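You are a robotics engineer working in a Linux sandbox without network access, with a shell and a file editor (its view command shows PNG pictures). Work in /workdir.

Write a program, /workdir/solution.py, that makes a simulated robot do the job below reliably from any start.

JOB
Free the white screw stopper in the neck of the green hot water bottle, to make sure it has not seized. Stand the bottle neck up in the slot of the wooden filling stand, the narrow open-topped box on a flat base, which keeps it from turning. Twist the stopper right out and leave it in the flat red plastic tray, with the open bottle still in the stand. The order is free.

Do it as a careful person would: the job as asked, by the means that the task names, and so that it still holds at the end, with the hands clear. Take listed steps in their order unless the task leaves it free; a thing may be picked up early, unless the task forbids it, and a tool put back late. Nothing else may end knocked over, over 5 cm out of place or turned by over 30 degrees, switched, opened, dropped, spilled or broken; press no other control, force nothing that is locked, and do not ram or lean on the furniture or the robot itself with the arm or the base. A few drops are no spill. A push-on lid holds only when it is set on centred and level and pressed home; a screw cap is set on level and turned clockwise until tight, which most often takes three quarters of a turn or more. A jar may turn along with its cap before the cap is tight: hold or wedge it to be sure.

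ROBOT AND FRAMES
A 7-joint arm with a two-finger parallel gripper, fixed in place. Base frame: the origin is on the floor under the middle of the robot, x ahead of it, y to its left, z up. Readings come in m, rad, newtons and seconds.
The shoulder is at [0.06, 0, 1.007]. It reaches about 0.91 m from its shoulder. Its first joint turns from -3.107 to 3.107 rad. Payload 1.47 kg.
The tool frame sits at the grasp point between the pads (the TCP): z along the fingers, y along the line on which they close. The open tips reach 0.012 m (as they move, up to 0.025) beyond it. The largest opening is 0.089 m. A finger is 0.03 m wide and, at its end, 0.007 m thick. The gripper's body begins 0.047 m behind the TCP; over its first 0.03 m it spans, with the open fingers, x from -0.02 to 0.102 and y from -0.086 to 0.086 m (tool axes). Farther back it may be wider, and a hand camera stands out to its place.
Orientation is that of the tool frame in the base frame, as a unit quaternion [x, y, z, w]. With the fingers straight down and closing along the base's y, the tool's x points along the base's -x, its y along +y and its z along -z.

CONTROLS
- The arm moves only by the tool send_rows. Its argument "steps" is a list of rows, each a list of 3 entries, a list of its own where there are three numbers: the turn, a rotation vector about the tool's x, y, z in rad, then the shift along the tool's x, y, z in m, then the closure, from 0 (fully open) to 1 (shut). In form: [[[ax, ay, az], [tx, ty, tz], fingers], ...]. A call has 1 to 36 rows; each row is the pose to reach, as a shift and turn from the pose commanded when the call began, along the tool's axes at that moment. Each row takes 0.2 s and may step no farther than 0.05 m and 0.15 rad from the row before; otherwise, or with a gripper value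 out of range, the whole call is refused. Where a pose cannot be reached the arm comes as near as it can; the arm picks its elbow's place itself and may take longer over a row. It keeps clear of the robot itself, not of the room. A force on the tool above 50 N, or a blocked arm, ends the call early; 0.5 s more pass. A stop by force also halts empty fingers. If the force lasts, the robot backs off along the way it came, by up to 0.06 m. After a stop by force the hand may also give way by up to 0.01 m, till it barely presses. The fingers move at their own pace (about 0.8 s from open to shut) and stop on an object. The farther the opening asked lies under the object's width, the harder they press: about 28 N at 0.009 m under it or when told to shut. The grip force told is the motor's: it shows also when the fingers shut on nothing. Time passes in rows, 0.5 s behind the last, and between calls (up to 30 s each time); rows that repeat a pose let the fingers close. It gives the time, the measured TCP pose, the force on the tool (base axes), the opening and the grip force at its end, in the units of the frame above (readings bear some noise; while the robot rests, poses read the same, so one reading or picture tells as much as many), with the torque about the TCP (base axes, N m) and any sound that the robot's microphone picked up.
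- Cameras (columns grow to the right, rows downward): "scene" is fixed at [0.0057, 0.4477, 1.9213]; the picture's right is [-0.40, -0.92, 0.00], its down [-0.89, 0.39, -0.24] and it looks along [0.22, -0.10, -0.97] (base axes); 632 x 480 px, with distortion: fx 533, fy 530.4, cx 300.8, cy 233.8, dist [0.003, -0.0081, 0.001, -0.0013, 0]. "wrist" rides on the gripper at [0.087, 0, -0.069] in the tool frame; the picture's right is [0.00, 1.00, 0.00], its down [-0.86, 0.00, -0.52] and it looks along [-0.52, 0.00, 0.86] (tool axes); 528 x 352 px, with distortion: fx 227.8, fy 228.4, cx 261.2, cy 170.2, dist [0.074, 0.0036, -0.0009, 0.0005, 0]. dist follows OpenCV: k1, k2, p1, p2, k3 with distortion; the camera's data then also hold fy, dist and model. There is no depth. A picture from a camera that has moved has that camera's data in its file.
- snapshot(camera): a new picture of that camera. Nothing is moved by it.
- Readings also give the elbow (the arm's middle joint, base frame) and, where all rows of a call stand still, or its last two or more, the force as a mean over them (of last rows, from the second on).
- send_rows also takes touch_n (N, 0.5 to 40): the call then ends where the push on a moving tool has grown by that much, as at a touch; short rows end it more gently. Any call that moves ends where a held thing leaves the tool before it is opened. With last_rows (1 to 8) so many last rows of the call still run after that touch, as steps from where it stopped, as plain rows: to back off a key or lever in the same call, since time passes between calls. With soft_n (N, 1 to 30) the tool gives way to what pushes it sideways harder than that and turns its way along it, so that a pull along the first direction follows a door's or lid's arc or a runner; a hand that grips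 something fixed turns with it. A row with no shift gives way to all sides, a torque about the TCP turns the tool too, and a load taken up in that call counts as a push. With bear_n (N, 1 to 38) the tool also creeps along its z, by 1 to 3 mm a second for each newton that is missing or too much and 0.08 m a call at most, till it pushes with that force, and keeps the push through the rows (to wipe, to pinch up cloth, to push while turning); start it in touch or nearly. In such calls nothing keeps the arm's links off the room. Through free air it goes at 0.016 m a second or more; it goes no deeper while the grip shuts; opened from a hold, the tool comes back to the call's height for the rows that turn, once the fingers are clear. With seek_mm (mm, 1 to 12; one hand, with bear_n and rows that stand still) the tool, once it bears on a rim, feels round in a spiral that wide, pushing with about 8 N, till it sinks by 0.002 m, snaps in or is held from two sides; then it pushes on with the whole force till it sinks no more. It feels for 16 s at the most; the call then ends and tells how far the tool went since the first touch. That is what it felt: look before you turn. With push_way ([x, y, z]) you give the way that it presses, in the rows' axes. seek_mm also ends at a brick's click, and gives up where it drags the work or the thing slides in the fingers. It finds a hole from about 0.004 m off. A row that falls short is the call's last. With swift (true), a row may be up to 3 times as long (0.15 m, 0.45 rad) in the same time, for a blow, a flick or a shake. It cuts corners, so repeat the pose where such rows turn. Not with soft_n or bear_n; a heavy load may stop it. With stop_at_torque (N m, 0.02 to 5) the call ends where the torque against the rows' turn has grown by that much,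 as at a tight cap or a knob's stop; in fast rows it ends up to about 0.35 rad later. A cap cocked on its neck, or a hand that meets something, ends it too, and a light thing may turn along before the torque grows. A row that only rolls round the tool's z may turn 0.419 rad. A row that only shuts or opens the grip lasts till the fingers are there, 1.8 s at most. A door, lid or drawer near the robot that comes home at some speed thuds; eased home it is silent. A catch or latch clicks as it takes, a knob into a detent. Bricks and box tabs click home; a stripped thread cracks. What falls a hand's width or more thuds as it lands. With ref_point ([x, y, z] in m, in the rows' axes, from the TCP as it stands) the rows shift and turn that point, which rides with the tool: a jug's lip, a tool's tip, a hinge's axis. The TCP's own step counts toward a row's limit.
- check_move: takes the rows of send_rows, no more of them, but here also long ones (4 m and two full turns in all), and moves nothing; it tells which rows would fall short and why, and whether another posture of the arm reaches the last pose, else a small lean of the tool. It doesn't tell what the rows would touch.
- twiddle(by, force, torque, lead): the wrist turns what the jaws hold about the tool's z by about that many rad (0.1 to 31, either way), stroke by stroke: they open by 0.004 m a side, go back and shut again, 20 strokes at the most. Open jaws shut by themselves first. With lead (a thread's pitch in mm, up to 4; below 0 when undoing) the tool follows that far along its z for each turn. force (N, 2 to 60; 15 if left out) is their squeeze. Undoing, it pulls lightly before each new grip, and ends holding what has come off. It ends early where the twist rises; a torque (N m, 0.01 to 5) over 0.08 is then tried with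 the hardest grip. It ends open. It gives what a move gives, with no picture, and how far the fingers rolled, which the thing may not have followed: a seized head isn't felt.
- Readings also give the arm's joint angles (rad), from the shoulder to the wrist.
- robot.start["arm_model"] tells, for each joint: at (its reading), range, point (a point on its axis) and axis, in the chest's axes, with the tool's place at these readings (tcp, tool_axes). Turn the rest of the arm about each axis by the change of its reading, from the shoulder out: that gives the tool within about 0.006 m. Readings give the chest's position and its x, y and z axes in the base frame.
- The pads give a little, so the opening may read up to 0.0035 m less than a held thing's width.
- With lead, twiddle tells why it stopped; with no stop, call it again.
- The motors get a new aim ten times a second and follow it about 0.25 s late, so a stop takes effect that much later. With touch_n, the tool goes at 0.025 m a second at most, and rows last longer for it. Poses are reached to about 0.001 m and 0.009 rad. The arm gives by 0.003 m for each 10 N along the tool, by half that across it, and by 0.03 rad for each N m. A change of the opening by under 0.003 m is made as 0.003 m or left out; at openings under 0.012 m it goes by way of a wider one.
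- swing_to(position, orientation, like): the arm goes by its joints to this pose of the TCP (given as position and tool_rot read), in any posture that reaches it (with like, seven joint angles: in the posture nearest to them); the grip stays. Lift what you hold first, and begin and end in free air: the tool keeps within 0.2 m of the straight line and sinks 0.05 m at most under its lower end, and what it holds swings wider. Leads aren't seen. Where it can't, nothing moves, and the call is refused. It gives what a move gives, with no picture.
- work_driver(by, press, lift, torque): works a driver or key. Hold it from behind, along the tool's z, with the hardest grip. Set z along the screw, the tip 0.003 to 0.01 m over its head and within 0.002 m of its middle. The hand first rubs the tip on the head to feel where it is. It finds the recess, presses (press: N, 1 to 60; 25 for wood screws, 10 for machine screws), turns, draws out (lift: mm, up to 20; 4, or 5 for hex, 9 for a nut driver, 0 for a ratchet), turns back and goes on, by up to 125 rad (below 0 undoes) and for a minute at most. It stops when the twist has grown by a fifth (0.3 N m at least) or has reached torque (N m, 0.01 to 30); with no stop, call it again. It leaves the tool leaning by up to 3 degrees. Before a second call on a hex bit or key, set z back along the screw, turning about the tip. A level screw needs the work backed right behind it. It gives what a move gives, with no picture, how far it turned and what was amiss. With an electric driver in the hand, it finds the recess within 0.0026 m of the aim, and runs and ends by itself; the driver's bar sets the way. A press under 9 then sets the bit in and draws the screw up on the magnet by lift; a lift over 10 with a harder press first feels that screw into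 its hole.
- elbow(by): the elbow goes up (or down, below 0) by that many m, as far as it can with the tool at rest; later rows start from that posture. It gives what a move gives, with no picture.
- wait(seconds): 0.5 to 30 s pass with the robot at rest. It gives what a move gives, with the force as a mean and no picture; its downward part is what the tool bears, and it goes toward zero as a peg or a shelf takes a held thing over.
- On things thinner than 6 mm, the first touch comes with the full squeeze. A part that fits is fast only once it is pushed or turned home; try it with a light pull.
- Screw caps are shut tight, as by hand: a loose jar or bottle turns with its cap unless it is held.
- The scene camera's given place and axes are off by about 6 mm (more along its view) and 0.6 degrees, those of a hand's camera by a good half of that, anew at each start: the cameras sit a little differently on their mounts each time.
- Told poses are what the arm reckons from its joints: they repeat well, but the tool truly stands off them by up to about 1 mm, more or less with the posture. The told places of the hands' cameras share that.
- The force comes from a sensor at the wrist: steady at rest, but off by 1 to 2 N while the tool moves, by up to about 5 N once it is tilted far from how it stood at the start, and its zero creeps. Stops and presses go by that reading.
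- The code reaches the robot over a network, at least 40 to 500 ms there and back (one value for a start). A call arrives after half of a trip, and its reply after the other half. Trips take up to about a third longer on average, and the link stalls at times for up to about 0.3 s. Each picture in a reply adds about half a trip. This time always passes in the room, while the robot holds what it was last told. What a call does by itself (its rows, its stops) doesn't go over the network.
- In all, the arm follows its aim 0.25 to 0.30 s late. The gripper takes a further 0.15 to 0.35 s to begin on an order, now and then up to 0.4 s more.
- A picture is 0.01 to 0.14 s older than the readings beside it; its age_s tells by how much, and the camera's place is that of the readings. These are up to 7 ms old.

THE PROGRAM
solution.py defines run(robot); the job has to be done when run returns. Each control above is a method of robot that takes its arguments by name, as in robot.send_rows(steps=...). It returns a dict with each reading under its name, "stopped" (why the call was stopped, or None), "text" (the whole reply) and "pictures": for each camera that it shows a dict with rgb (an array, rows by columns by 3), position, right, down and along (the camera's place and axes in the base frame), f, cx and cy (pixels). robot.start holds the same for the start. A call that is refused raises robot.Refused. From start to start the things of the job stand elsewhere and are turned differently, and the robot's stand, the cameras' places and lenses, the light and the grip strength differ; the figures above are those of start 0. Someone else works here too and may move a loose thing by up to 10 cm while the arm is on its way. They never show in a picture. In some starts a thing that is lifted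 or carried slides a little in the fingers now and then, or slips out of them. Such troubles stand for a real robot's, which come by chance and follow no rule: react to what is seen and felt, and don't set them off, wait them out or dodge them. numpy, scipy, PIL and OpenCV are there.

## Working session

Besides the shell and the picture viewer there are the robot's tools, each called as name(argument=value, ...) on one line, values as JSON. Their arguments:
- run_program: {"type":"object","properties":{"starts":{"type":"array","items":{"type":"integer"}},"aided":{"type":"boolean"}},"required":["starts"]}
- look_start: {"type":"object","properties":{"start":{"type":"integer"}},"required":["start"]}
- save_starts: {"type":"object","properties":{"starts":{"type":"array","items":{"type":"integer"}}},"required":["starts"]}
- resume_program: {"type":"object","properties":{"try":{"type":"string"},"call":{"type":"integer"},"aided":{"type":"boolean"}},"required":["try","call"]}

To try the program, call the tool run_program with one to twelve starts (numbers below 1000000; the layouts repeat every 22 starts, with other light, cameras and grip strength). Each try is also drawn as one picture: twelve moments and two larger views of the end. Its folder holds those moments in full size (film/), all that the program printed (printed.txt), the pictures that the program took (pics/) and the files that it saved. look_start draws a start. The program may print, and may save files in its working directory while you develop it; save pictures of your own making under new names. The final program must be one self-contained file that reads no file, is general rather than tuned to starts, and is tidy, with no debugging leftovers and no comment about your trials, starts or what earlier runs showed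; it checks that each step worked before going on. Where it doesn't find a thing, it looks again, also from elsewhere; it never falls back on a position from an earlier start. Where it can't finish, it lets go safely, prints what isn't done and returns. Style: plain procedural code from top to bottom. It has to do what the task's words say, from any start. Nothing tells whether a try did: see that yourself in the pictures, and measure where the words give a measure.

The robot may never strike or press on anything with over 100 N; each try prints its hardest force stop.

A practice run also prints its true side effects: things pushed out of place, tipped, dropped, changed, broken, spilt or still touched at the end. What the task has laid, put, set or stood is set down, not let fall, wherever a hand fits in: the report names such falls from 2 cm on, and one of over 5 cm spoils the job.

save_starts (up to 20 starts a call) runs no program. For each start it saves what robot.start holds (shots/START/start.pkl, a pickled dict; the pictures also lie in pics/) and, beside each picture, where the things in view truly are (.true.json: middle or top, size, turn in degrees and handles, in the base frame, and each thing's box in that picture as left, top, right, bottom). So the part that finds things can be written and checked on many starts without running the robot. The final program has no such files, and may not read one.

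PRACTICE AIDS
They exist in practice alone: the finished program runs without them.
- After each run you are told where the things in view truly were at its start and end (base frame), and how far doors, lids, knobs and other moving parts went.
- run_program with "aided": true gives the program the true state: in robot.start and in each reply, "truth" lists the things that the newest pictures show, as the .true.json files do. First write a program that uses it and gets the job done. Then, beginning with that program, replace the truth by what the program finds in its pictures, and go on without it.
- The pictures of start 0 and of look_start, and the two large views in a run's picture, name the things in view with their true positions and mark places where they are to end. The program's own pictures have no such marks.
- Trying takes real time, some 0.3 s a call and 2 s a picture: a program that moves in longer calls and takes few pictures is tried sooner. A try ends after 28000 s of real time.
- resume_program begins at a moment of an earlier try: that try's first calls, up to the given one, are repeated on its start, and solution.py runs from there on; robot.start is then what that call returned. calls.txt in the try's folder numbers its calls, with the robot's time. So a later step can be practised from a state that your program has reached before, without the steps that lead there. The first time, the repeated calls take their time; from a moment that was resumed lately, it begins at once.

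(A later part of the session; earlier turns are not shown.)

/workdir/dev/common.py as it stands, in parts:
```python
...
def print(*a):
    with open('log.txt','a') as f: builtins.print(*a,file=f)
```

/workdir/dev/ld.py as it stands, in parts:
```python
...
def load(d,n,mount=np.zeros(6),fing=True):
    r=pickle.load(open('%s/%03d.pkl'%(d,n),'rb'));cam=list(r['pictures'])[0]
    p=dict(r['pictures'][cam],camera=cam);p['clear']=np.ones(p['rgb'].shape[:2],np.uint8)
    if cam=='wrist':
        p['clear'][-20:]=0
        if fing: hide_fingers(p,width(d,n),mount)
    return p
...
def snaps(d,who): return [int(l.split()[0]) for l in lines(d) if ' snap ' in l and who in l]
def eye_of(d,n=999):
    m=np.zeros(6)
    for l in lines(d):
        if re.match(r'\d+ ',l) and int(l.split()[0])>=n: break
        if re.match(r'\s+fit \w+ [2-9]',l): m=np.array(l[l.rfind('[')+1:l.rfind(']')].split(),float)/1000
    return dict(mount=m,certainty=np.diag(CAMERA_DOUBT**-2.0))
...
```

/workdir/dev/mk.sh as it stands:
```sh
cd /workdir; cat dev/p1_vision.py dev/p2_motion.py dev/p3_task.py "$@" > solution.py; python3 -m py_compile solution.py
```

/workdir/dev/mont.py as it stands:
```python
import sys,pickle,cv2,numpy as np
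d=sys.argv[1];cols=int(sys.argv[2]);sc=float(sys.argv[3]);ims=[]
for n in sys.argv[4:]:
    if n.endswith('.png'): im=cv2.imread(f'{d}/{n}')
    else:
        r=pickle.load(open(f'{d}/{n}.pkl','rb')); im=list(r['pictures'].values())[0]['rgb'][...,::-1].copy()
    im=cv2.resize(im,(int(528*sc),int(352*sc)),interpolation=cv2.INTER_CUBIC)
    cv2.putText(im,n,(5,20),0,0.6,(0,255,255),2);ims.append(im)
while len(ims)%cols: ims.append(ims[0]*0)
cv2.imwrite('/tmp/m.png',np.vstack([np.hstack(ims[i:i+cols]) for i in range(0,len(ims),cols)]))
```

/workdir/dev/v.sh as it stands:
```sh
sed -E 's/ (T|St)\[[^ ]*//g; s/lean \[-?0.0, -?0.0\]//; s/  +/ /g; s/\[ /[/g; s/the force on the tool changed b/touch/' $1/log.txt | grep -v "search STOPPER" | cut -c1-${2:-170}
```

run_program(starts=[26,27,28,29,30,31,32,33,34,35,36,37], aided=true)

```text
start 26: the program ran to its end; ended at 158 s after 69 calls; force stops 0; side effects: none; picture: runs/014_start26/film.png
truly, at the start (base frame, m): hot water bottle middle [0.084, 0.606, 0.878], turned 113.0 degrees; filling stand slot top [0.297, 0.438, 0.738], turned -45.0 degrees; hot water bottle stopper middle [0.084, 0.606, 1.011], turned 113.0 degrees; finished plaques tray middle [0.503, 0.282, 0.73], turned -45.0 degrees
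truly, at the end (base frame, m): hot water bottle middle [0.294, 0.44, 0.896], turned 138.0 degrees; hot water bottle stopper middle [0.504, 0.283, 0.753], turned -39.0 degrees; finished plaques tray middle [0.503, 0.282, 0.73], turned -45.0 degrees; letter block middle [0.546, 0.16, 0.74], turned -26.0 degrees; pop-up box lid middle [0.728, 0.403, 0.845], turned to 0.2 degrees (shut 0.0, open 100.0); stacking ring middle [0.495, 0.481, 0.729], turned -45.0 degrees; pop-up box middle [0.728, 0.403, 0.785], turned -60.0 degrees; filling stand middle [0.297, 0.438, 0.794], turned -45.0 degrees; pop-up box crank middle [0.794, 0.338, 0.795], turned to 0.5 degrees (shut 0.0, open 360.0); stacking ring middle [0.403, 0.573, 0.729], turned -45.0 degrees; stacking ring middle [0.544, 0.7, 0.765], turned -45.0 degrees
truly, parts that move: pop-up box lid turns from 0 (shut) to 100 (open) degrees: 0.2 at the start, 0.2 to 0.2 on the way, 0.2 at the end; pop-up box crank turns from 0 (shut) to 360 (open) degrees: 0.5 at the start, 0.5 to 0.5 on the way, 0.5 at the end

start 27: the program ran to its end; ended at 139 s after 73 calls; force stops 0; side effects: none; picture: runs/014_start27/film.png
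truly, at the start (base frame, m): hot water bottle middle [0.172, 0.465, 0.878], turned 90.0 degrees; filling stand slot top [0.403, 0.333, 0.738], turned -45.0 degrees; hot water bottle stopper middle [0.172, 0.465, 1.011], turned 90.0 degrees; finished plaques tray middle [0.609, 0.176, 0.73], turned -45.0 degrees
truly, at the end (base frame, m): hot water bottle middle [0.407, 0.33, 0.896], turned 138.0 degrees; hot water bottle stopper middle [0.611, 0.176, 0.753], turned -37.0 degrees; finished plaques tray middle [0.609, 0.176, 0.73], turned -45.0 degrees; letter block middle [0.652, 0.054, 0.74], turned -26.0 degrees; pop-up box lid middle [0.834, 0.297, 0.845], turned to 0.2 degrees (shut 0.0, open 100.0); stacking ring middle [0.601, 0.375, 0.729], turned -45.0 degrees; pop-up box middle [0.834, 0.297, 0.785], turned -60.0 degrees; filling stand middle [0.403, 0.332, 0.794], turned -45.0 degrees; pop-up box crank middle [0.9, 0.232, 0.795], turned to 0.5 degrees (shut 0.0, open 360.0); stacking ring middle [0.509, 0.467, 0.729], turned -45.0 degrees
truly, parts that move: pop-up box lid turns from 0 (shut) to 100 (open) degrees: 0.2 at the start, 0.2 to 0.2 on the way, 0.2 at the end; pop-up box crank turns from 0 (shut) to 360 (open) degrees: 0.5 at the start, 0.5 to 0.5 on the way, 0.5 at the end

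start 28: the program ran to its end; ended at 169 s after 69 calls; force stops 0; side effects: none; picture: runs/014_start28/film.png
truly, at the start (base frame, m): hot water bottle middle [0.05, 0.605, 0.878], turned -76.0 degrees; hot water bottle stopper middle [0.05, 0.605, 1.011], turned -76.0 degrees; finished plaques tray middle [0.503, 0.282, 0.73], turned -45.0 degrees
truly, at the end (base frame, m): hot water bottle middle [0.295, 0.437, 0.896], turned -43.0 degrees; hot water bottle stopper middle [0.504, 0.281, 0.753], turned 147.0 degrees; finished plaques tray middle [0.503, 0.282, 0.73], turned -45.0 degrees; letter block middle [0.546, 0.16, 0.74], turned -26.0 degrees; pop-up box lid middle [0.728, 0.403, 0.845], turned to 0.2 degrees (shut 0.0, open 100.0); stacking ring middle [0.495, 0.481, 0.729], turned -45.0 degrees; pop-up box middle [0.728, 0.403, 0.785], turned -60.0 degrees; filling stand middle [0.297, 0.439, 0.794], turned -45.0 degrees; stacking ring middle [0.403, 0.573, 0.729], turned -45.0 degrees
truly, parts that move: pop-up box lid turns from 0 (shut) to 100 (open) degrees: 0.2 at the start, 0.2 to 0.2 on the way, 0.2 at the end

start 29: the program ran to its end; ended at 147 s after 75 calls; force stops 0; side effects: none; picture: runs/014_start29/film.png
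truly, at the start (base frame, m): hot water bottle middle [0.174, 0.543, 0.878], turned 87.0 degrees; filling stand slot top [0.438, 0.368, 0.738], turned -45.0 degrees; hot water bottle stopper middle [0.174, 0.543, 1.011], turned 87.0 degrees; finished plaques tray middle [0.644, 0.212, 0.73], turned -45.0 degrees; filling stand middle [0.438, 0.368, 0.794], turned -45.0 degrees
truly, at the end (base frame, m): hot water bottle middle [0.437, 0.367, 0.896], turned 138.0 degrees; hot water bottle stopper middle [0.645, 0.21, 0.753], turned -37.0 degrees; finished plaques tray middle [0.644, 0.212, 0.73], turned -45.0 degrees; letter block middle [0.687, 0.089, 0.74], turned -26.0 degrees; pop-up box lid middle [0.87, 0.333, 0.845], turned to 0.2 degrees (shut 0.0, open 100.0); stacking ring middle [0.636, 0.41, 0.729], turned -45.0 degrees; pop-up box middle [0.87, 0.333, 0.785], turned -60.0 degrees; filling stand middle [0.438, 0.368, 0.794], turned -45.0 degrees; stacking ring middle [0.544, 0.502, 0.729], turned -45.0 degrees; stacking ring middle [0.686, 0.63, 0.765], turned -45.0 degrees
truly, parts that move: pop-up box lid turns from 0 (shut) to 100 (open) degrees: 0.2 at the start, 0.2 to 0.2 on the way, 0.2 at the end

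start 30: the program ran to its end; ended at 150 s after 73 calls; force stops 0; side effects: none; picture: runs/014_start30/film.png
truly, at the start (base frame, m): hot water bottle middle [0.174, 0.53, 0.878], turned -45.0 degrees; filling stand slot top [0.438, 0.368, 0.738], turned -45.0 degrees; hot water bottle stopper middle [0.174, 0.53, 1.011], turned -45.0 degrees; finished plaques tray middle [0.644, 0.211, 0.73], turned -45.0 degrees
truly, at the end (base frame, m): hot water bottle middle [0.44, 0.365, 0.896], turned -42.0 degrees; hot water bottle stopper middle [0.648, 0.211, 0.753], turned 145.0 degrees; finished plaques tray middle [0.644, 0.211, 0.73], turned -45.0 degrees; letter block middle [0.687, 0.089, 0.74], turned -26.0 degrees; pop-up box lid middle [0.87, 0.332, 0.845], turned to 0.2 degrees (shut 0.0, open 100.0); stacking ring middle [0.636, 0.41, 0.729], turned -45.0 degrees; pop-up box middle [0.87, 0.332, 0.785], turned -60.0 degrees; filling stand middle [0.438, 0.368, 0.794], turned -45.0 degrees; stacking ring middle [0.544, 0.502, 0.729], turned -45.0 degrees; stacking ring middle [0.686, 0.629, 0.765], turned -45.0 degrees
truly, parts that move: pop-up box lid turns from 0 (shut) to 100 (open) degrees: 0.2 at the start, 0.2 to 0.2 on the way, 0.2 at the end

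start 31: the program ran to its end; ended at 139 s after 73 calls; force stops 0; side effects: none; picture: runs/014_start31/film.png
truly, at the start (base frame, m): hot water bottle middle [0.218, 0.467, 0.878], turned -66.0 degrees; hot water bottle stopper middle [0.218, 0.467, 1.011], turned -66.0 degrees; finished plaques tray middle [0.68, 0.176, 0.73], turned -45.0 degrees
truly, at the end (base frame, m): hot water bottle middle [0.473, 0.334, 0.896], turned -42.0 degrees; hot water bottle stopper middle [0.68, 0.177, 0.753], turned 141.0 degrees; finished plaques tray middle [0.68, 0.176, 0.73], turned -45.0 degrees; letter block middle [0.723, 0.054, 0.74], turned -26.0 degrees; pop-up box lid middle [0.905, 0.297, 0.845], turned to 0.2 degrees (shut 0.0, open 100.0); stacking ring middle [0.672, 0.375, 0.729], turned -45.0 degrees; pop-up box middle [0.905, 0.297, 0.785], turned -60.0 degrees; filling stand middle [0.474, 0.332, 0.794], turned -45.0 degrees; stacking ring middle [0.58, 0.467, 0.729], turned -45.0 degrees; stacking ring middle [0.721, 0.594, 0.765], turned -45.0 degrees
truly, parts that move: pop-up box lid turns from 0 (shut) to 100 (open) degrees: 0.2 at the start, 0.2 to 0.2 on the way, 0.2 at the end

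start 32: the program ran to its end; ended at 137 s after 71 calls; force stops 0; side effects: none; picture: runs/014_start32/film.png
truly, at the start (base frame, m): hot water bottle middle [0.131, 0.605, 0.878], turned -80.0 degrees; filling stand slot top [0.368, 0.438, 0.738], turned -45.0 degrees; hot water bottle stopper middle [0.131, 0.605, 1.011], turned -80.0 degrees; finished plaques tray middle [0.574, 0.282, 0.73], turned -45.0 degrees
truly, at the end (base frame, m): hot water bottle middle [0.367, 0.437, 0.896], turned -43.0 degrees; hot water bottle stopper middle [0.575, 0.279, 0.753], turned 144.0 degrees; finished plaques tray middle [0.574, 0.282, 0.73], turned -45.0 degrees; letter block middle [0.617, 0.16, 0.74], turned -26.0 degrees; stacking ring middle [0.566, 0.481, 0.729], turned -45.0 degrees; pop-up box middle [0.799, 0.403, 0.785], turned -60.0 degrees; filling stand middle [0.368, 0.438, 0.794], turned -45.0 degrees; stacking ring middle [0.474, 0.573, 0.729], turned -45.0 degrees
truly, parts that move: pop-up box lid turns from 0 (shut) to 100 (open) degrees: 0.2 at the start, 0.2 to 0.2 on the way, 0.2 at the end

start 33: the program ran to its end; ended at 157 s after 80 calls; force stops 0; side effects: none; picture: runs/014_start33/film.png
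truly, at the start (base frame, m): hot water bottle middle [0.129, 0.605, 0.878], turned -32.0 degrees; filling stand slot top [0.368, 0.439, 0.738], turned -45.0 degrees; hot water bottle stopper middle [0.129, 0.605, 1.011], turned -32.0 degrees; finished plaques tray middle [0.573, 0.282, 0.73], turned -45.0 degrees
truly, at the end (base frame, m): hot water bottle middle [0.369, 0.438, 0.896], turned -42.0 degrees; hot water bottle stopper middle [0.575, 0.28, 0.753], turned 142.0 degrees; finished plaques tray middle [0.574, 0.282, 0.73], turned -45.0 degrees; letter block middle [0.617, 0.16, 0.74], turned -26.0 degrees; pop-up box lid middle [0.799, 0.403, 0.845], turned to 0.2 degrees (shut 0.0, open 100.0); stacking ring middle [0.565, 0.481, 0.729], turned -45.0 degrees; pop-up box middle [0.799, 0.403, 0.785], turned -60.0 degrees; filling stand middle [0.368, 0.439, 0.794], turned -45.0 degrees; pop-up box crank middle [0.864, 0.338, 0.795], turned to 0.5 degrees (shut 0.0, open 360.0); stacking ring middle [0.474, 0.573, 0.729], turned -45.0 degrees
truly, parts that move: pop-up box lid turns from 0 (shut) to 100 (open) degrees: 0.2 at the start, 0.2 to 0.2 on the way, 0.2 at the end; pop-up box crank turns from 0 (shut) to 360 (open) degrees: 0.5 at the start, 0.5 to 0.5 on the way, 0.5 at the end

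start 34: the program ran to its end; ended at 141 s after 73 calls; force stops 0; side effects: none; picture: runs/014_start34/film.png
truly, at the start (base frame, m): hot water bottle middle [0.075, 0.548, 0.878], turned 127.0 degrees; filling stand slot top [0.368, 0.368, 0.738], turned -45.0 degrees; hot water bottle stopper middle [0.075, 0.548, 1.011], turned 127.0 degrees; finished plaques tray middle [0.574, 0.212, 0.73], turned -45.0 degrees
truly, at the end (base frame, m): hot water bottle middle [0.365, 0.366, 0.896], turned 137.0 degrees; hot water bottle stopper middle [0.575, 0.21, 0.753], turned -30.0 degrees; finished plaques tray middle [0.574, 0.212, 0.73], turned -45.0 degrees; letter block middle [0.617, 0.089, 0.74], turned -26.0 degrees; pop-up box lid middle [0.799, 0.333, 0.845], turned to 0.2 degrees (shut 0.0, open 100.0); stacking ring middle [0.566, 0.41, 0.729], turned -45.0 degrees; pop-up box middle [0.799, 0.333, 0.785], turned -60.0 degrees; filling stand middle [0.368, 0.368, 0.794], turned -45.0 degrees; pop-up box crank middle [0.864, 0.267, 0.795], turned to 0.5 degrees (shut 0.0, open 360.0); stacking ring middle [0.474, 0.502, 0.729], turned -45.0 degrees
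truly, parts that move: pop-up box lid turns from 0 (shut) to 100 (open) degrees: 0.2 at the start, 0.2 to 0.2 on the way, 0.2 at the end; pop-up box crank turns from 0 (shut) to 360 (open) degrees: 0.5 at the start, 0.5 to 0.5 on the way, 0.5 at the end

start 35: the program ran to its end; ended at 156 s after 69 calls; force stops 0; side effects: none; picture: runs/014_start35/film.png
truly, at the start (base frame, m): hot water bottle middle [0.047, 0.535, 0.878], turned -38.0 degrees; filling stand slot top [0.332, 0.403, 0.738], turned -45.0 degrees; hot water bottle stopper middle [0.047, 0.535, 1.011], turned -38.0 degrees; finished plaques tray middle [0.538, 0.247, 0.73], turned -45.0 degrees
truly, at the end (base frame, m): hot water bottle middle [0.338, 0.402, 0.896], turned -43.0 degrees; hot water bottle stopper middle [0.539, 0.245, 0.753], turned 143.0 degrees; finished plaques tray middle [0.538, 0.247, 0.73], turned -45.0 degrees; letter block middle [0.581, 0.125, 0.74], turned -26.0 degrees; pop-up box lid middle [0.764, 0.368, 0.845], turned to 0.2 degrees (shut 0.0, open 100.0); stacking ring middle [0.53, 0.446, 0.729], turned -45.0 degrees; pop-up box middle [0.764, 0.368, 0.785], turned -60.0 degrees; filling stand middle [0.332, 0.403, 0.794], turned -45.0 degrees; pop-up box crank middle [0.829, 0.303, 0.795], turned to 0.5 degrees (shut 0.0, open 360.0); stacking ring middle [0.438, 0.538, 0.729], turned -45.0 degrees
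truly, parts that move: pop-up box lid turns from 0 (shut) to 100 (open) degrees: 0.2 at the start, 0.2 to 0.2 on the way, 0.2 at the end; pop-up box crank turns from 0 (shut) to 360 (open) degrees: 0.5 at the start, 0.5 to 0.5 on the way, 0.5 at the end

start 36: the program ran to its end; ended at 149 s after 73 calls; force stops 0; side effects: none; picture: runs/014_start36/film.png
truly, at the start (base frame, m): hot water bottle middle [0.12, 0.491, 0.878], turned -70.0 degrees; filling stand slot top [0.368, 0.368, 0.738], turned -45.0 degrees; hot water bottle stopper middle [0.12, 0.491, 1.011], turned -70.0 degrees; finished plaques tray middle [0.574, 0.211, 0.73], turned -45.0 degrees
truly, at the end (base frame, m): hot water bottle middle [0.366, 0.367, 0.896], turned -43.0 degrees; hot water bottle stopper middle [0.574, 0.211, 0.753], turned 143.0 degrees; finished plaques tray middle [0.574, 0.212, 0.73], turned -45.0 degrees; letter block middle [0.617, 0.089, 0.74], turned -26.0 degrees; pop-up box lid middle [0.799, 0.332, 0.845], turned to 0.2 degrees (shut 0.0, open 100.0); stacking ring middle [0.566, 0.41, 0.729], turned -45.0 degrees; pop-up box middle [0.799, 0.332, 0.785], turned -60.0 degrees; filling stand middle [0.368, 0.368, 0.794], turned -45.0 degrees; stacking ring middle [0.474, 0.502, 0.729], turned -45.0 degrees; stacking ring middle [0.615, 0.629, 0.765], turned -45.0 degrees
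truly, parts that move: pop-up box lid turns from 0 (shut) to 100 (open) degrees: 0.2 at the start, 0.2 to 0.2 on the way, 0.2 at the end

start 37: the program ran to its end; ended at 133 s after 69 calls; force stops 0; side effects: none; picture: runs/014_start37/film.png
truly, at the start (base frame, m): hot water bottle middle [0.126, 0.501, 0.878], turned 104.0 degrees; filling stand slot top [0.403, 0.332, 0.738], turned -45.0 degrees; hot water bottle stopper middle [0.126, 0.501, 1.011], turned 104.0 degrees; finished plaques tray middle [0.609, 0.176, 0.73], turned -45.0 degrees
truly, at the end (base frame, m): hot water bottle middle [0.404, 0.333, 0.896], turned 138.0 degrees; hot water bottle stopper middle [0.611, 0.175, 0.753], turned -36.0 degrees; finished plaques tray middle [0.609, 0.176, 0.73], turned -45.0 degrees; letter block middle [0.652, 0.054, 0.74], turned -26.0 degrees; pop-up box lid middle [0.834, 0.297, 0.845], turned to 0.2 degrees (shut 0.0, open 100.0); stacking ring middle [0.601, 0.375, 0.729], turned -45.0 degrees; pop-up box middle [0.834, 0.297, 0.785], turned -60.0 degrees; filling stand middle [0.403, 0.332, 0.794], turned -45.0 degrees; stacking ring middle [0.509, 0.467, 0.729], turned -45.0 degrees
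truly, parts that move: pop-up box lid turns from 0 (shut) to 100 (open) degrees: 0.2 at the start, 0.2 to 0.2 on the way, 0.2 at the end
```

```bash
cd /workdir && python3 dev/sm.py runs/014_* | tr -d "'"; sh dev/v.sh runs/014_start33 150 | grep -v "search" | sed -n '24,62p' | cut -c1-135
```

```text
start26 score {TR: 0.56, ST: 0.6, BO: 0.6, MO: 0.41} share {TRA: 0.83, STA: 0.9, BOT: 0.85, MOU: 0.76, STO: 0.96} Bmoved 1 T [0, 0] St [0, 0] slideB [1, 1] slideS [1, 4]
start27 score {TR: 0.59, ST: 0.63, BO: 0.6, MO: 0.61} share {TRA: 0.98, STA: 0.88, BOT: 0.91, MOU: 0.8, STO: 0.96} Bmoved 1 T [0, 0] St [0, 1] slideB [1, 1] slideS [2, 3]
start28 score {TR: 0.62, ST: 0.65, BO: 0.2, MO: 0.55} share {TRA: 0.83, STA: 0.91, BOT: 0.82, MOU: 0.77, STO: 1.0} Bmoved 1 T [0, 0] St [0, 0] slideB [1, 1] slideS [1, 3]
start29 score {TR: 0.3, ST: 0.62, BO: 0.24, MO: 0.63} share {TRA: 0.92, STA: 0.8, BOT: 0.19, MOU: 0.79, STO: 1.0} Bmoved 2 T [0, 0] St [0, 0] slideB [13, 7] slideS [1, 6]
start30 score {TR: 0.62, ST: 0.6, BO: 0.22, MO: 0.51} share {TRA: 0.98, STA: 0.8, BOT: 0.74, MOU: 0.76, STO: 0.96} Bmoved 0 T [0, 0] St [0, 0] slideB [1, 1] slideS [2, 3]
start31 score {TR: 0.56, ST: 0.56, BO: 0.6, MO: 0.59} share {TRA: 1.0, STA: 0.8, BOT: 0.87, MOU: 0.79, STO: 0.96} Bmoved 0 T [0, 0] St [0, 0] slideB [1, 1] slideS [2, 3]
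start32 score {TR: 0.65, ST: 0.56, BO: 0.56, MO: 0.62} share {TRA: 1.0, STA: 0.84, BOT: 0.86, MOU: 0.75, STO: 1.0} Bmoved 0 T [0, 0] St [0, 0] slideB [1, 0] slideS [1, 4]
start33 score {TR: 0.61, ST: 0.45, BO: 0.57, MO: 0.56} share {TRA: 1.0, STA: 0.41, BOT: 0.79, MOU: 0.67, STO: 0.96} Bmoved 0 T [1, 0] St [0, 0] slideB [2, 0] slideS [2, 4]
start34 score {TR: 0.64, ST: 0.62, BO: 0.23, MO: 0.48} share {TRA: 0.98, STA: 0.71, BOT: 0.38, MOU: 0.72, STO: 1.0} Bmoved 0 T [0, 0] St [0, 0] slideB [4, 2] slideS [2, 4]
start35 score {TR: 0.64, ST: 0.5, BO: 0.56, MO: 0.65} share {TRA: 1.0, STA: 0.95, BOT: 0.84, MOU: 0.84, STO: 1.0} Bmoved 0 T [0, 0] St [0, 0] slideB [1, 0] slideS [1, 3]
start36 score {TR: 0.61, ST: 0.51, BO: 0.54, MO: 0.5} share {TRA: 1.0, STA: 0.59, BOT: 0.86, MOU: 0.75, STO: 1.0} Bmoved 1 T [0, 1] St [0, 0] slideB [1, 1] slideS [1, 4]
start37 score {TR: 0.59, ST: 0.66, BO: 0.23, MO: 0.56} share {TRA: 0.9, STA: 0.83, BOT: 0.3, MOU: 0.8, STO: 0.96} Bmoved 2 T [0, 0] St [0, 0] slideB [5, 4] slideS [2, 12]
 fit STAND 1 0.87 [363. 439.7 853.2] yaw 134.7 
 fit STAND 2 0.82 [368. 435.8 868. ] yaw 134.8 [1.5 1. -15.3 -3.5 -1.7 -0.1]
 fit STAND 1 0.88 [368. 435.8 868. ] yaw 134.7 
16 snap scene places<stand_bottle B[129,605,878]y-32t0 S[129,605,1011]y-32t0
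 fit BOTTLE 1 0.99 [125.7 598.1 1036. ] yaw 147.7 
17 swing_over<hover t 34.5 [150.5 582. 1135.6] F [-1.1 -0.1 0.7] w 0.089 j3,7 0.014 -1.587 B[129,605,878]y-32t0 S[129,605,1011]y-32t0
18 snap wrist take_neck<stand_bottle B[129,605,878]y-32t0 S[129,605,1011]y-32t0
 fit BOTTLE 1 0.86 [132.3 602.7 1036.1] yaw 147.4 
19 travel<take_neck t 36.4 [134.6 601.5 1077.8] F [-0.7 -0.5 0.8] w 0.089 j3,7 0.049 -1.651 B[129,605,878]y-32t0 S[129,605,1011]y-32t0
20 snap wrist take_neck<stand_bottle B[129,605,878]y-32t0 S[129,605,1011]y-32t0
 fit BOTTLE 1 0.79 [132.8 602.4 1037.7] yaw 147.7 
21 travel<take_neck t 40.6 [135.1 601.4 1003.4] F [-0.7 -0.7 0.5] w 0.089 j3,7 0.075 -1.78 B[129,605,878]y-32t0 S[129,605,1011]y-32t0
22 snap wrist take_neck<stand_bottle B[129,605,878]y-32t0 S[129,605,1011]y-32t0
 fit BOTTLE 1 0.90 [133.2 602.7 1037.4] yaw 147.6 
23 travel<take_neck t 42.4 [135.2 601.5 1003.7] F [-0.4 -0.8 0.6] w 0.089 j3,7 0.075 -1.78 B[129,605,878]y-32t0 S[129,605,1011]y-32t0
24 fingers<take_neck t 44.4 [135.1 601.4 1003.7] F [-0.5 -0.9 0.6] w 0.0544 j3,7 0.075 -1.78 B[129,605,878]y-32t0 S[129,605,1011]y-32t0
25 rise<stand_bottle t 46.9 [135.1 601.2 1174.8] F [-0.1 -0.4 -2. ] w 0.0544 j3,7 0.098 -1.466 B[130,604,1049]y-32t0 S[129,604,1182]y-3
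26 travel<recheck_stand t 51.5 [178. 628.5 1175.3] F [-0.6 -0.2 -3. ] w 0.0544 j3,7 0.262 1.054 B[180,633,1050]y-135t0 S[180,633,1183]y
27 snap wrist recheck_stand<stand_bottle B[181,633,1050]y-135t0 S[181,633,1183]y-135t0
 fit STAND 1 0.97 [367.1 433.7 868. ] yaw 135.0 
28 travel<lower_into_slot t 56.1 [368.1 436.1 1175.5] F [-0.7 -0.4 -2.9] w 0.0544 j3,7 -0.599 -1.763 B[364,440,1049]y-45t0 S[363,440,11
29 snap wrist held_bottle<lower_into_slot B[364,440,1049]y-45t0 S[363,440,1183]y-45t0
 fit BOTTLE 1 0.91 [366.9 438.2 1209.2] yaw 134.9 lean [0.08, 0.43] 
30 lower_into_slot<stand_bottle t 57.8 [368.9 433.2 1159.6] F [-0.2 -0.5 -2.3] w 0.0544 j3,7 -0.593 -1.799 B[366,438,1033]y-45t1 S[364,
31 snap wrist held_bottle<lower_into_slot B[366,438,1033]y-45t1 S[364,438,1167]y-45t1
 fit BOTTLE 1 0.91 [367.5 435.2 1193.5] yaw 134.8 lean [-0.33, 0.09] 
32 lower_into_slot<stand_bottle t 59.3 [369.1 433.1 1159.6] F [0. -0.5 -2.4] w 0.0544 j3,7 -0.593 -1.799 B[366,438,1033]y-45t1 S[364,43
33 snap wrist held_bottle<lower_into_slot B[366,438,1033]y-45t1 S[364,438,1167]y-45t1
 fit BOTTLE 1 0.91 [367.6 435.1 1193.4] yaw 134.8 lean [-0.33, 0.1] 
34 rise<lower_into_slot t 66.0 [368.3 433.3 1022.8] F [-0.4 -0.4 -1.7] w 0.0544 j3,7 -0.597 -2.039 stopped in row 17: touch B[365,438,8
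35 snap wrist held_bottle<lower_into_slot B[365,438,897]y-45t1 S[364,438,1030]y-45t1
 fit BOTTLE 1 0.91 [366.9 435.2 1056.7] yaw 134.7 lean [-0.27, 0.07] 
36 fingers<stand_bottle t 68.0 [368.5 433.1 1022.7] F [-0.5 -0.3 0.2] w 0.089 j3,7 -0.597 -2.039 B[367,438,896]y-45t0 S[367,438,1029]y-
37 rise<stand_bottle t 70.6 [368.9 432.3 1112.9] F [-0.6 -0.3 0.7] w 0.089 j3,7 -0.578 -1.88 B[367,438,896]y-45t0 S[367,438,1029]y-45t0
38 snap wrist bottle_in_slot<stand_bottle B[367,438,896]y-45t0 S[367,438,1029]y-45t0
 fit MOUTH 1 0.92 [370.3 435.5 1055.9] yaw 134.8 
39 rise<hover t 72.1 [369.3 433.6 1135.3] F [-0.1 -0.5 0.1] w 0.089 j3,7 -0.572 -1.84 B[367,438,896]y-45t0 S[367,438,1029]y-45t0
40 swing_over<hover t 74.0 [367.7 435.7 1136.1] F [0. -0.6 0.6] w 0.089 j3,7 0.017 -1.393 B[367,438,896]y-45t0 S[367,438,1029]y-45t0
41 snap wrist measure<unscrew B[367,438,896]y-45t0 S[367,438,1029]y-45t0
```

```bash
cd /workdir && sh dev/v.sh runs/014_start33 150 | sed -n '4,34p' | cut -c1-80 | grep -v swing_over; echo; sh dev/v.sh runs/014_start36 150 | sed -n '4,24p' | cut -c1-80| grep -v swing_over; grep -B6 "fit STOPPER 1 0.[56]" runs/010_start1[58]/log.txt | cut -c1-110; python3 dev/mont.py runs 3 0.9 014_start33/004 014_start33/007 014_start33/013 014_start33/015 014_start36/004 014_start36/007
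```

```text
2 snap scene places<find_stand B[129,605,878]y-32t0 S[129,605,1011]y-32t0
 search STAND 0.83 [367. 430.5 868. ] yaw 136
 fit STAND 1 0.98 [366.1 431.2 868. ] yaw 135.3 
4 snap wrist measure<find_stand B[129,605,878]y-32t0 S[129,605,1011]y-32t0
 search STAND 0.57 [375.5 429.7 868. ] yaw 136
 fit STAND 1 0.52 [374.6 429.7 869.7] yaw 135.6 
6 snap wrist places<find_stand B[129,605,878]y-32t0 S[129,605,1011]y-32t0
 search STAND 0.84 [366.2 439.5 868. ] yaw 136
 fit STAND 1 0.87 [364. 441.4 868. ] yaw 134.8 
8 snap wrist measure<find_stand B[129,605,878]y-32t0 S[129,605,1011]y-32t0
 search STAND 0.55 [375. 430.4 868. ] yaw 136
 fit STAND 1 0.59 [374.2 430.5 868.7] yaw 135.5 
9 snap scene places<find_stand B[129,605,878]y-32t0 S[129,605,1011]y-32t0
 search STAND 0.45 [140.8 742.5 868. ] yaw 136
 fit STAND 1 0.41 [140.5 739.8 868. ] yaw 136.3 
11 snap wrist places<find_stand B[129,605,878]y-32t0 S[129,605,1011]y-32t0
 search STAND 0.83 [372.7 435.7 868. ] yaw 136
 fit STAND 1 0.88 [374.7 432.7 868. ] yaw 135.2 
13 snap wrist measure<find_stand B[129,605,878]y-32t0 S[129,605,1011]y-32t0
 search STAND 0.58 [376.2 429.6 868. ] yaw 136
 fit STAND 1 0.66 [375.8 429.6 870.9] yaw 136.3 
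15 snap wrist measure<find_stand B[129,605,878]y-32t0 S[129,605,1011]y-32t0
 search STAND 0.51 [363.1 439.3 868. ] yaw 136
 fit STAND 1 0.87 [363. 439.7 853.2] yaw 134.7 
 fit STAND 2 0.82 [368. 435.8 868. ] yaw 134.8 [1.5 1. -15.3 -3.5 -1.7 -0.1]

2 snap scene places<find_stand B[120,491,878]y-70t0 S[120,491,1011]y-70t0
 search STAND 0.85 [369.6 366. 868. ] yaw 136
 fit STAND 1 0.95 [369.7 366.3 868. ] yaw 135.0 
4 snap wrist measure<find_stand B[120,491,878]y-70t0 S[120,491,1011]y-70t0
 search STAND 0.51 [371.2 364.8 868. ] yaw 136
 fit STAND 1 0.59 [372.1 362.7 873.2] yaw 135.5 
6 snap wrist places<find_stand B[120,491,878]y-70t0 S[120,491,1011]y-70t0
 search STAND 0.81 [366.3 365.9 868. ] yaw 136
 fit STAND 1 0.70 [365.3 367.3 868. ] yaw 135.4 
8 snap wrist measure<find_stand B[120,491,878]y-70t0 S[120,491,1011]y-70t0
 search STAND 0.54 [370. 365.7 868. ] yaw 136
 fit STAND 1 0.88 [359.3 374.4 844.2] yaw 135.2 
10 snap wrist measure<find_stand B[120,491,878]y-70t0 S[120,491,1011]y-70t0
 search STAND 0.59 [366.9 368.9 868. ] yaw 136
 fit STAND 1 0.93 [365.7 369. 853.8] yaw 135.2 
 fit STAND 2 0.91 [367.2 367.1 868. ] yaw 135.2 [0.1 -1. -13.7 0.2 -0.8 -0. ]
 fit STAND 1 0.91 [367.2 367.1 868. ] yaw 135.2 
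runs/010_start15/log.txt-    search MOUTH 0.67 [ 403.7  328.9 1054. ] yaw 140
runs/010_start15/log.txt-    fit MOUTH 1 0.95 [ 403.8  328.8 1054.1] yaw 137.4 lean [0.0, -0.0] 
runs/010_start15/log.txt-    search STOPPER 0.77 [ 402.8  329.3 1057.6] yaw 8
runs/010_start15/log.txt-    search STOPPER 0.78 [ 403.3  328.3 1059.6] yaw 8
runs/010_start15/log.txt-    search STOPPER 0.78 [ 404.3  327.8 1061.6] yaw 8
runs/010_start15/log.txt-    search STOPPER 0.77 [ 404.8  327.3 1063.6] yaw 8
runs/010_start15/log.txt:    fit STOPPER 1 0.62 [ 403.8  328.6 1057.5] yaw 7.3 lean [0.0, -0.0] 
--
runs/010_start18/log.txt-    search MOUTH 0.63 [ 404.6  403.7 1054. ] yaw 140
runs/010_start18/log.txt-    fit MOUTH 1 0.93 [ 404.4  403.9 1054.1] yaw 138.1 lean [0.0, -0.0] 
runs/010_start18/log.txt-    search STOPPER 0.59 [ 402.9  404.9 1057.6] yaw 16
runs/010_start18/log.txt-    search STOPPER 0.59 [ 403.4  403.9 1059.6] yaw 16
runs/010_start18/log.txt-    search STOPPER 0.59 [ 404.4  403.4 1061.6] yaw 12
runs/010_start18/log.txt-    search STOPPER 0.59 [ 405.4  402.9 1063.6] yaw 12
runs/010_start18/log.txt:    fit STOPPER 1 0.58 [ 404.4  403.8 1057.5] yaw 13.3 lean [0.0, 0.0] Traceback (most recent call last):
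  File "/workdir/dev/mont.py", line 6, in <module>
    r=pickle.load(open(f'{d}/{n}.pkl','rb')); im=list(r['pictures'].values())[0]['rgb'][...,::-1].copy()
                  ~~~~^^^^^^^^^^^^^^^^^^^^^
FileNotFoundError: [Errno 2] No such file or directory: 'runs/014_start33/007.pkl'
```

View /tmp/m.png

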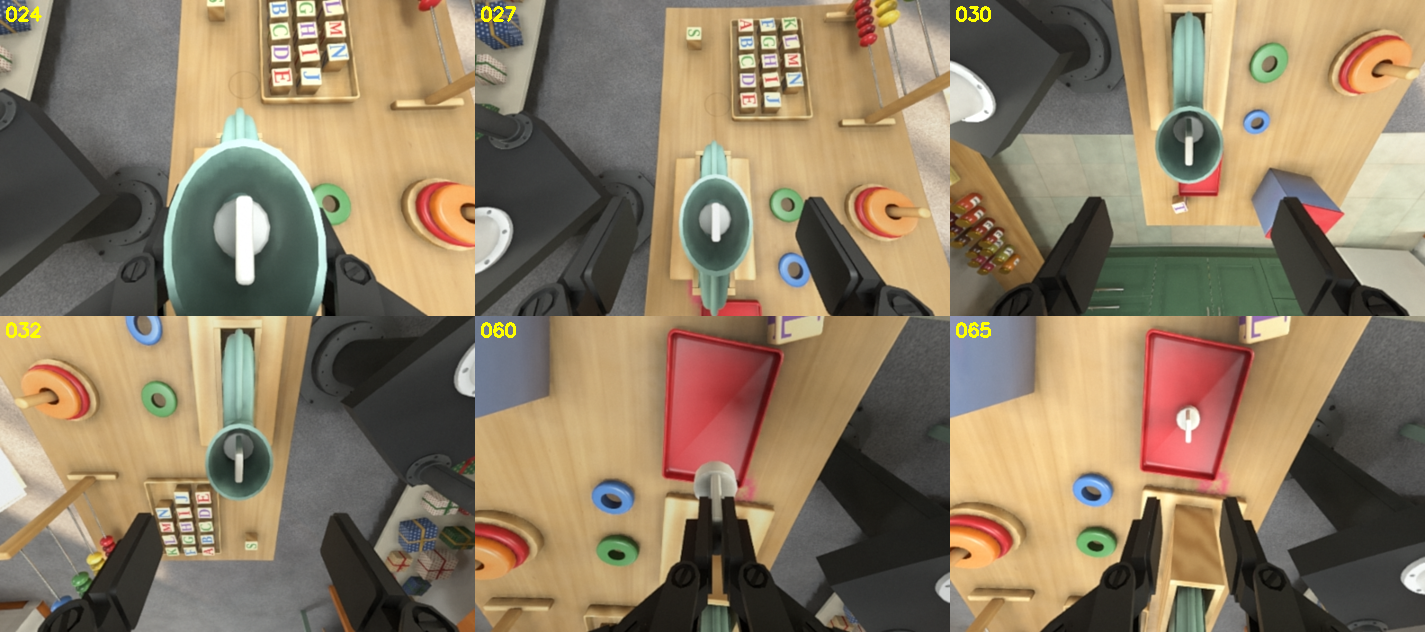

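```bash
cd /workdir && sh dev/mk.sh && cat > /tmp/t.py <<'E'
import sys; sys.path.insert(0,'dev')
from ld import *
A=[]
for d in sorted(glob.glob('runs/010_*')+glob.glob('runs/014_*')):
    n=snaps(d,'take_neck')[0]
    A.append(eye_of(d)['mount']*1000)
    p=load(d,n)
    print(d[-2:],eye_of(d,n)['mount']*1000,A[-1],round(p['f'],1))
print(np.mean(A,0),np.std(A,0))
E
python3 /tmp/t.py; python3 dev/mont.py runs 3 0.9 014_start33/004 014_start33/015 014_start36/004 010_start15/050 010_start18/048 014_start26/030
```

```text
12 [-0.8  3.4 -6.8 -0.5 -0.4  0.3] [-2.1  4.2 -5.3  1.   2.5 -1.3] 227.8
13 [ 4.2  0.4 -6.5  0.8  3.6  0. ] [ 3.2  1.8 -4.9  3.7  5.9 -0.3] 227.8
14 [-0.4  1.4 -9.5 -1.9  0.4  0.1] [ 0.3  2.5 -7.3  0.  -1.4  0.5] 227.8
15 [-2.2  2.5 -1.5  0.6  0.   0.1] [-1.8  4.4  0.2  4.4 -0.9 -0.3] 227.8
16 [ 2.8  1.3 -4.3 -1.3  3.  -0.2] [ 2.3  1.5 -2.7 -1.3  4.  -0.3] 227.8
17 [-1.  -0.9 -7.4  1.8  0.8  0. ] [-0.7 -2.8 -5.3 -2.9 -0.   0.1] 227.8
18 [-3.2  3.8 -0.7 -3.  -4.9  0.4] [-3.4  3.9  1.2 -3.2 -4.3  0.2] 227.8
19 [ 0.8 -0.1 -2.6  3.8  1.5 -0.3] [ 0.1  0.  -1.2  3.7  3.1 -2. ] 227.8
22 [-2.7 -1.  -3.2  2.2 -3.9  0.5] [-3.1 -0.8 -1.4  2.5 -2.9  0.1] 227.8
23 [  3.   -1.1 -10.5   5.1   7.2  -0.2] [ 2.2  1.3 -8.8 10.1  9.1 -1.1] 227.8
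24 [ 3.   0.1 -0.6  0.9  1.7 -0.3] [ 2.3 -1.3  2.6 -3.1  3.1 -1. ] 227.8
25 [-0.9  2.2 -3.4 -0.1  1.5  0.6] [ 0.7  4.  -1.8  3.5 -2.1  3.6] 227.8
26 [ 1.6 -2.1 -1.8  5.6  3.  -0.5] [ 3.2 -1.9 -0.1  5.5 -0.8  1. ] 227.8
27 [  0.   -1.9 -12.6   3.3   0.2   0.1] [  0.8  -2.3 -10.3   1.9  -1.7   1. ] 227.8
28 [ 2.6  0.1 -4.7  0.1  3.2  0.1] [ 2.5  0.1 -2.2 -0.5  3.5  0.9] 227.8
29 [ 0.2  1.7 -4.1 -1.  -1.4  0. ] [ 1.1  2.7 -2.2  0.8 -3.7  0.8] 227.8
30 [-1.5  2.1 -9.1  0.6 -2.5  0.6] [-0.8  1.  -7.3 -2.3 -3.9  1.6] 227.8
31 [ 1.   3.2 -4.  -1.7  3.3 -0.2] [ 0.3  2.3 -2.1 -4.   4.8 -1. ] 227.8
32 [ 0.1 -0.1 -6.5 -0.4  1.2  0.1] [-0.8  1.5 -4.2  2.7  3.2 -0.6] 227.8
33 [  1.5   1.  -15.3  -3.5  -1.7  -0.1] [  0.2   0.5 -14.   -4.8   1.3  -1.7] 227.8
34 [ 0.9  0.5  0.1  2.5 -0.2  0.8] [0.2 1.4 2.  4.1 1.5 1.9] 227.8
35 [-2.2  2.9 -7.6 -2.1 -3.9  0.3] [-2.7  2.8 -6.1 -2.5 -2.8 -0.4] 227.8
36 [  0.1  -1.  -13.7   0.2  -0.8  -0. ] [  0.5   0.7 -12.1   3.7  -2.    0.1] 227.8
37 [ 5.  -1.2 -8.2  4.2  4.4  0. ] [ 2.6 -2.1 -6.2  1.7  9.8 -2.1] 227.8
[ 0.3  1.1 -4.1  1.   1.1 -0. ] [1.9 2.1 4.3 3.5 3.9 1.3]
```

```bash
cd /workdir && sh dev/v.sh runs/014_start29 170 | grep -v "search" | sed -n '/^15 /,/^33 /p' | cut -c1-150; sh dev/v.sh runs/014_start37 170 | grep -v "search\|fit\|snap" | sed -n '/^15 /,/^21 /p;/^57 /,/^66 /p' | cut -c1-150;  python3 dev/mont.py runs/014_start29 3 0.8 013 018 020
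```

```text
15 snap wrist take_neck<stand_bottle B[174,543,878]y87t0 S[174,543,1011]y87t0
 fit BOTTLE 1 0.97 [171.6 541.5 1038.9] yaw 86.9 
16 travel<take_neck t 29.6 [171.8 539.9 1005. ] F [-1.8 0.4 0.3] w 0.0888 j3,7 -0.065 -0.799 B[174,543,878]y87t0 S[174,543,1011]y87t0
17 fingers<take_neck t 31.6 [171.1 539.9 1005. ] F [-1.6 0.1 0.2] w 0.0554 j3,7 -0.061 -0.794 B[172,543,878]y87t0 S[171,543,1011]y87t0
18 rise<stand_bottle t 34.6 [172. 539. 1174.5] F [-2. 0.3 -3.4] w 0.0515 j3,7 0.073 -0.37 B[173,546,1050]y87t1 S[173,548,1183]y87t1
19 travel<recheck_stand t 37.3 [248.4 558.7 1175.3] F [-1.4 0.5 -3.3] w 0.0515 j3,7 0.471 0.846 B[253,563,1051]y45t1 S[255,565,1184]y45t1
20 snap wrist recheck_stand<stand_bottle B[253,563,1051]y45t1 S[255,565,1184]y45t1
 fit STAND 1 0.97 [438.7 362.8 868. ] yaw 134.8 
21 travel<lower_into_slot t 42.0 [437.8 367. 1173.8] F [-1.4 0. -2.5] w 0.0479 j3,7 -0.635 -1.89 B[431,375,1052]y135t3 S[427,378,1185]y135t3
22 snap wrist held_bottle<lower_into_slot B[431,375,1052]y135t3 S[426,378,1185]y135t3
 fit BOTTLE 1 0.19 [434.8 368.3 1209.3] yaw 131.3 lean [0.49, -0.99] 
 fit BOTTLE 1 0.95 [424.6 376.1 1213.1] yaw 134.3 lean [-2.22, 1.35] 
 fit BOTTLE 1 0.95 [424.6 376.1 1213.1] yaw 134.3 lean [-2.22, 1.35] 
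23 lower_into_slot<stand_bottle t 44.2 [448.6 357.9 1155.3] F [-1.4 -0.1 -2.3] w 0.0479 j3,7 -0.625 -1.937 B[437,369,1034]y135t0 S[438,368,1167]y135t0
24 snap wrist held_bottle<lower_into_slot B[437,369,1034]y135t0 S[438,368,1168]y135t0
 fit BOTTLE 1 0.94 [437. 365.7 1195.7] yaw 134.5 lean [0.28, -0.19] 
25 lower_into_slot<stand_bottle t 45.8 [448.5 357.9 1155.5] F [-1.6 -0.1 -2.3] w 0.0479 j3,7 -0.625 -1.937 B[437,369,1034]y135t0 S[438,368,1168]y135t0
26 snap wrist held_bottle<lower_into_slot B[437,369,1034]y135t0 S[438,368,1168]y135t0
 fit BOTTLE 1 0.95 [437. 365.7 1195.8] yaw 134.5 lean [0.27, -0.2] 
27 lower_into_slot<stand_bottle t 47.5 [448.7 358.4 1155.5] F [-1.5 0.1 -2.3] w 0.0479 j3,7 -0.623 -1.941 B[437,369,1034]y135t0 S[438,369,1168]y135t0
28 snap wrist held_bottle<lower_into_slot B[437,369,1034]y135t0 S[438,369,1168]y135t0
 fit BOTTLE 1 0.93 [437.2 366.2 1195.6] yaw 135.0 lean [0.07, -0.1] 
29 rise<lower_into_slot t 54.3 [448.2 357.6 1016.9] F [-0.9 0.7 -2. ] w 0.0479 j3,7 -0.628 -2.196 stopped in row 17: touch B[437,368,896]y135t0 S[438,
30 snap wrist held_bottle<lower_into_slot B[437,368,896]y135t0 S[438,368,1029]y135t0
 fit BOTTLE 1 0.96 [437. 365.4 1056.8] yaw 135.0 lean [-0.03, -0.0] 
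31 fingers<stand_bottle t 56.6 [448.2 357.7 1017.4] F [-1.1 0.3 0.1] w 0.0884 j3,7 -0.628 -2.194 B[437,367,896]y135t0 S[437,367,1029]y135t0
32 rise<stand_bottle t 59.3 [448.2 357.3 1106.8] F [-1.6 0.4 0.3] w 0.0884 j3,7 -0.6 -2.033 B[437,367,896]y135t0 S[437,367,1029]y135t0
33 snap wrist bottle_in_slot<stand_bottle B[437,367,896]y135t0 S[437,367,1029]y135t0
15 fingers<take_neck t 26.4 [130.9 495.7 1006. ] F [0.3 -0.8 -0.5] w 0.0545 j3,7 -0.023 -1.286 B[128,501,878]y104t1 S[130,502,1011]y104t1
16 rise<stand_bottle t 28.8 [131. 495.8 1175.3] F [0.2 -0.3 -3.6] w 0.0545 j3,7 0.072 -0.819 B[128,501,1047]y104t1 S[130,502,1181]y104t1
17 travel<recheck_stand t 32.0 [213.6 523.4 1175.3] F [0. 0.4 -2.5] w 0.0545 j3,7 0.806 0.667 B[217,529,1047]y45t1 S[218,528,1181]y45t1
19 travel<lower_into_slot t 36.6 [404.1 332. 1174. ] F [0.2 -0.8 -3.8] w 0.0508 j3,7 -0.721 -1.925 B[397,337,1049]y135t1 S[396,340,1182]y135t1
21 lower_into_slot<stand_bottle t 38.6 [409.6 324.3 1159. ] F [0.1 -0.8 -3.4] w 0.0508 j3,7 -0.723 -1.979 B[402,332,1034]y135t0 S[402,332,1167]y135t0
57 rise<unscrew t 108.7 [404.5 332.7 1055.3] F [-1.2 0.7 0.4] w 0.006 j3,7 0.145 -2.498 B[405,333,897]y137t0 S[406,333,1034]y-173t0
58 rise<unscrew t 110.1 [404.7 332.7 1061.8] F [-0.8 0.3 -0.3] w 0.006 j3,7 0.147 -2.496 B[405,334,896]y138t0 S[407,333,1040]y-173t0
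59 upward_force<unscrew t 111.2 [404.6 332.7 1061.8] F [-0.9 0.5 0.2] w 0.006 j3,7 0.147 -2.496 B[404,334,896]y138t0 S[407,333,1040]y-173t0
60 rise<unscrew t 113.2 [404.9 332.6 1135.5] F [0. -0.1 -0.3] w 0.006 j3,7 0.154 -2.492 B[404,333,896]y138t0 S[407,332,1111]y-173t0
61 travel<set_in_tray t 120.4 [626. 171.7 1105.9] F [-0.3 0.1 0. ] w 0.006 j3,7 -0.26 0.853 B[404,333,896]y138t0 S[625,172,1075]y-36t0
63 set_in_tray t 123.2 [611.5 174.8 919.4] F [-0.2 0. 0. ] w 0.006 j3,7 -0.288 0.852 B[404,333,896]y138t0 S[611,175,889]y-36t1
65 set_in_tray t 126.0 [611.3 174.9 810.2] F [-0.2 0. -0.2] w 0.006 j3,7 -0.251 0.82 B[404,333,896]y138t0 S[610,175,777]y-36t1
66 rise<set_in_tray t 128.4 [612. 174.7 786. ] F [-0.1 0. 0.6] w 0.006 j3,7 -0.239 0.812 stopped in row 9: touchy B[404,333,896]y138t0 S[611,175,753]yTraceback (most recent call last):
  File "/workdir/dev/mont.py", line 6, in <module>
    r=pickle.load(open(f'{d}/{n}.pkl','rb')); im=list(r['pictures'].values())[0]['rgb'][...,::-1].copy()
                  ~~~~^^^^^^^^^^^^^^^^^^^^^
FileNotFoundError: [Errno 2] No such file or directory: 'runs/014_start29/018.pkl'
```

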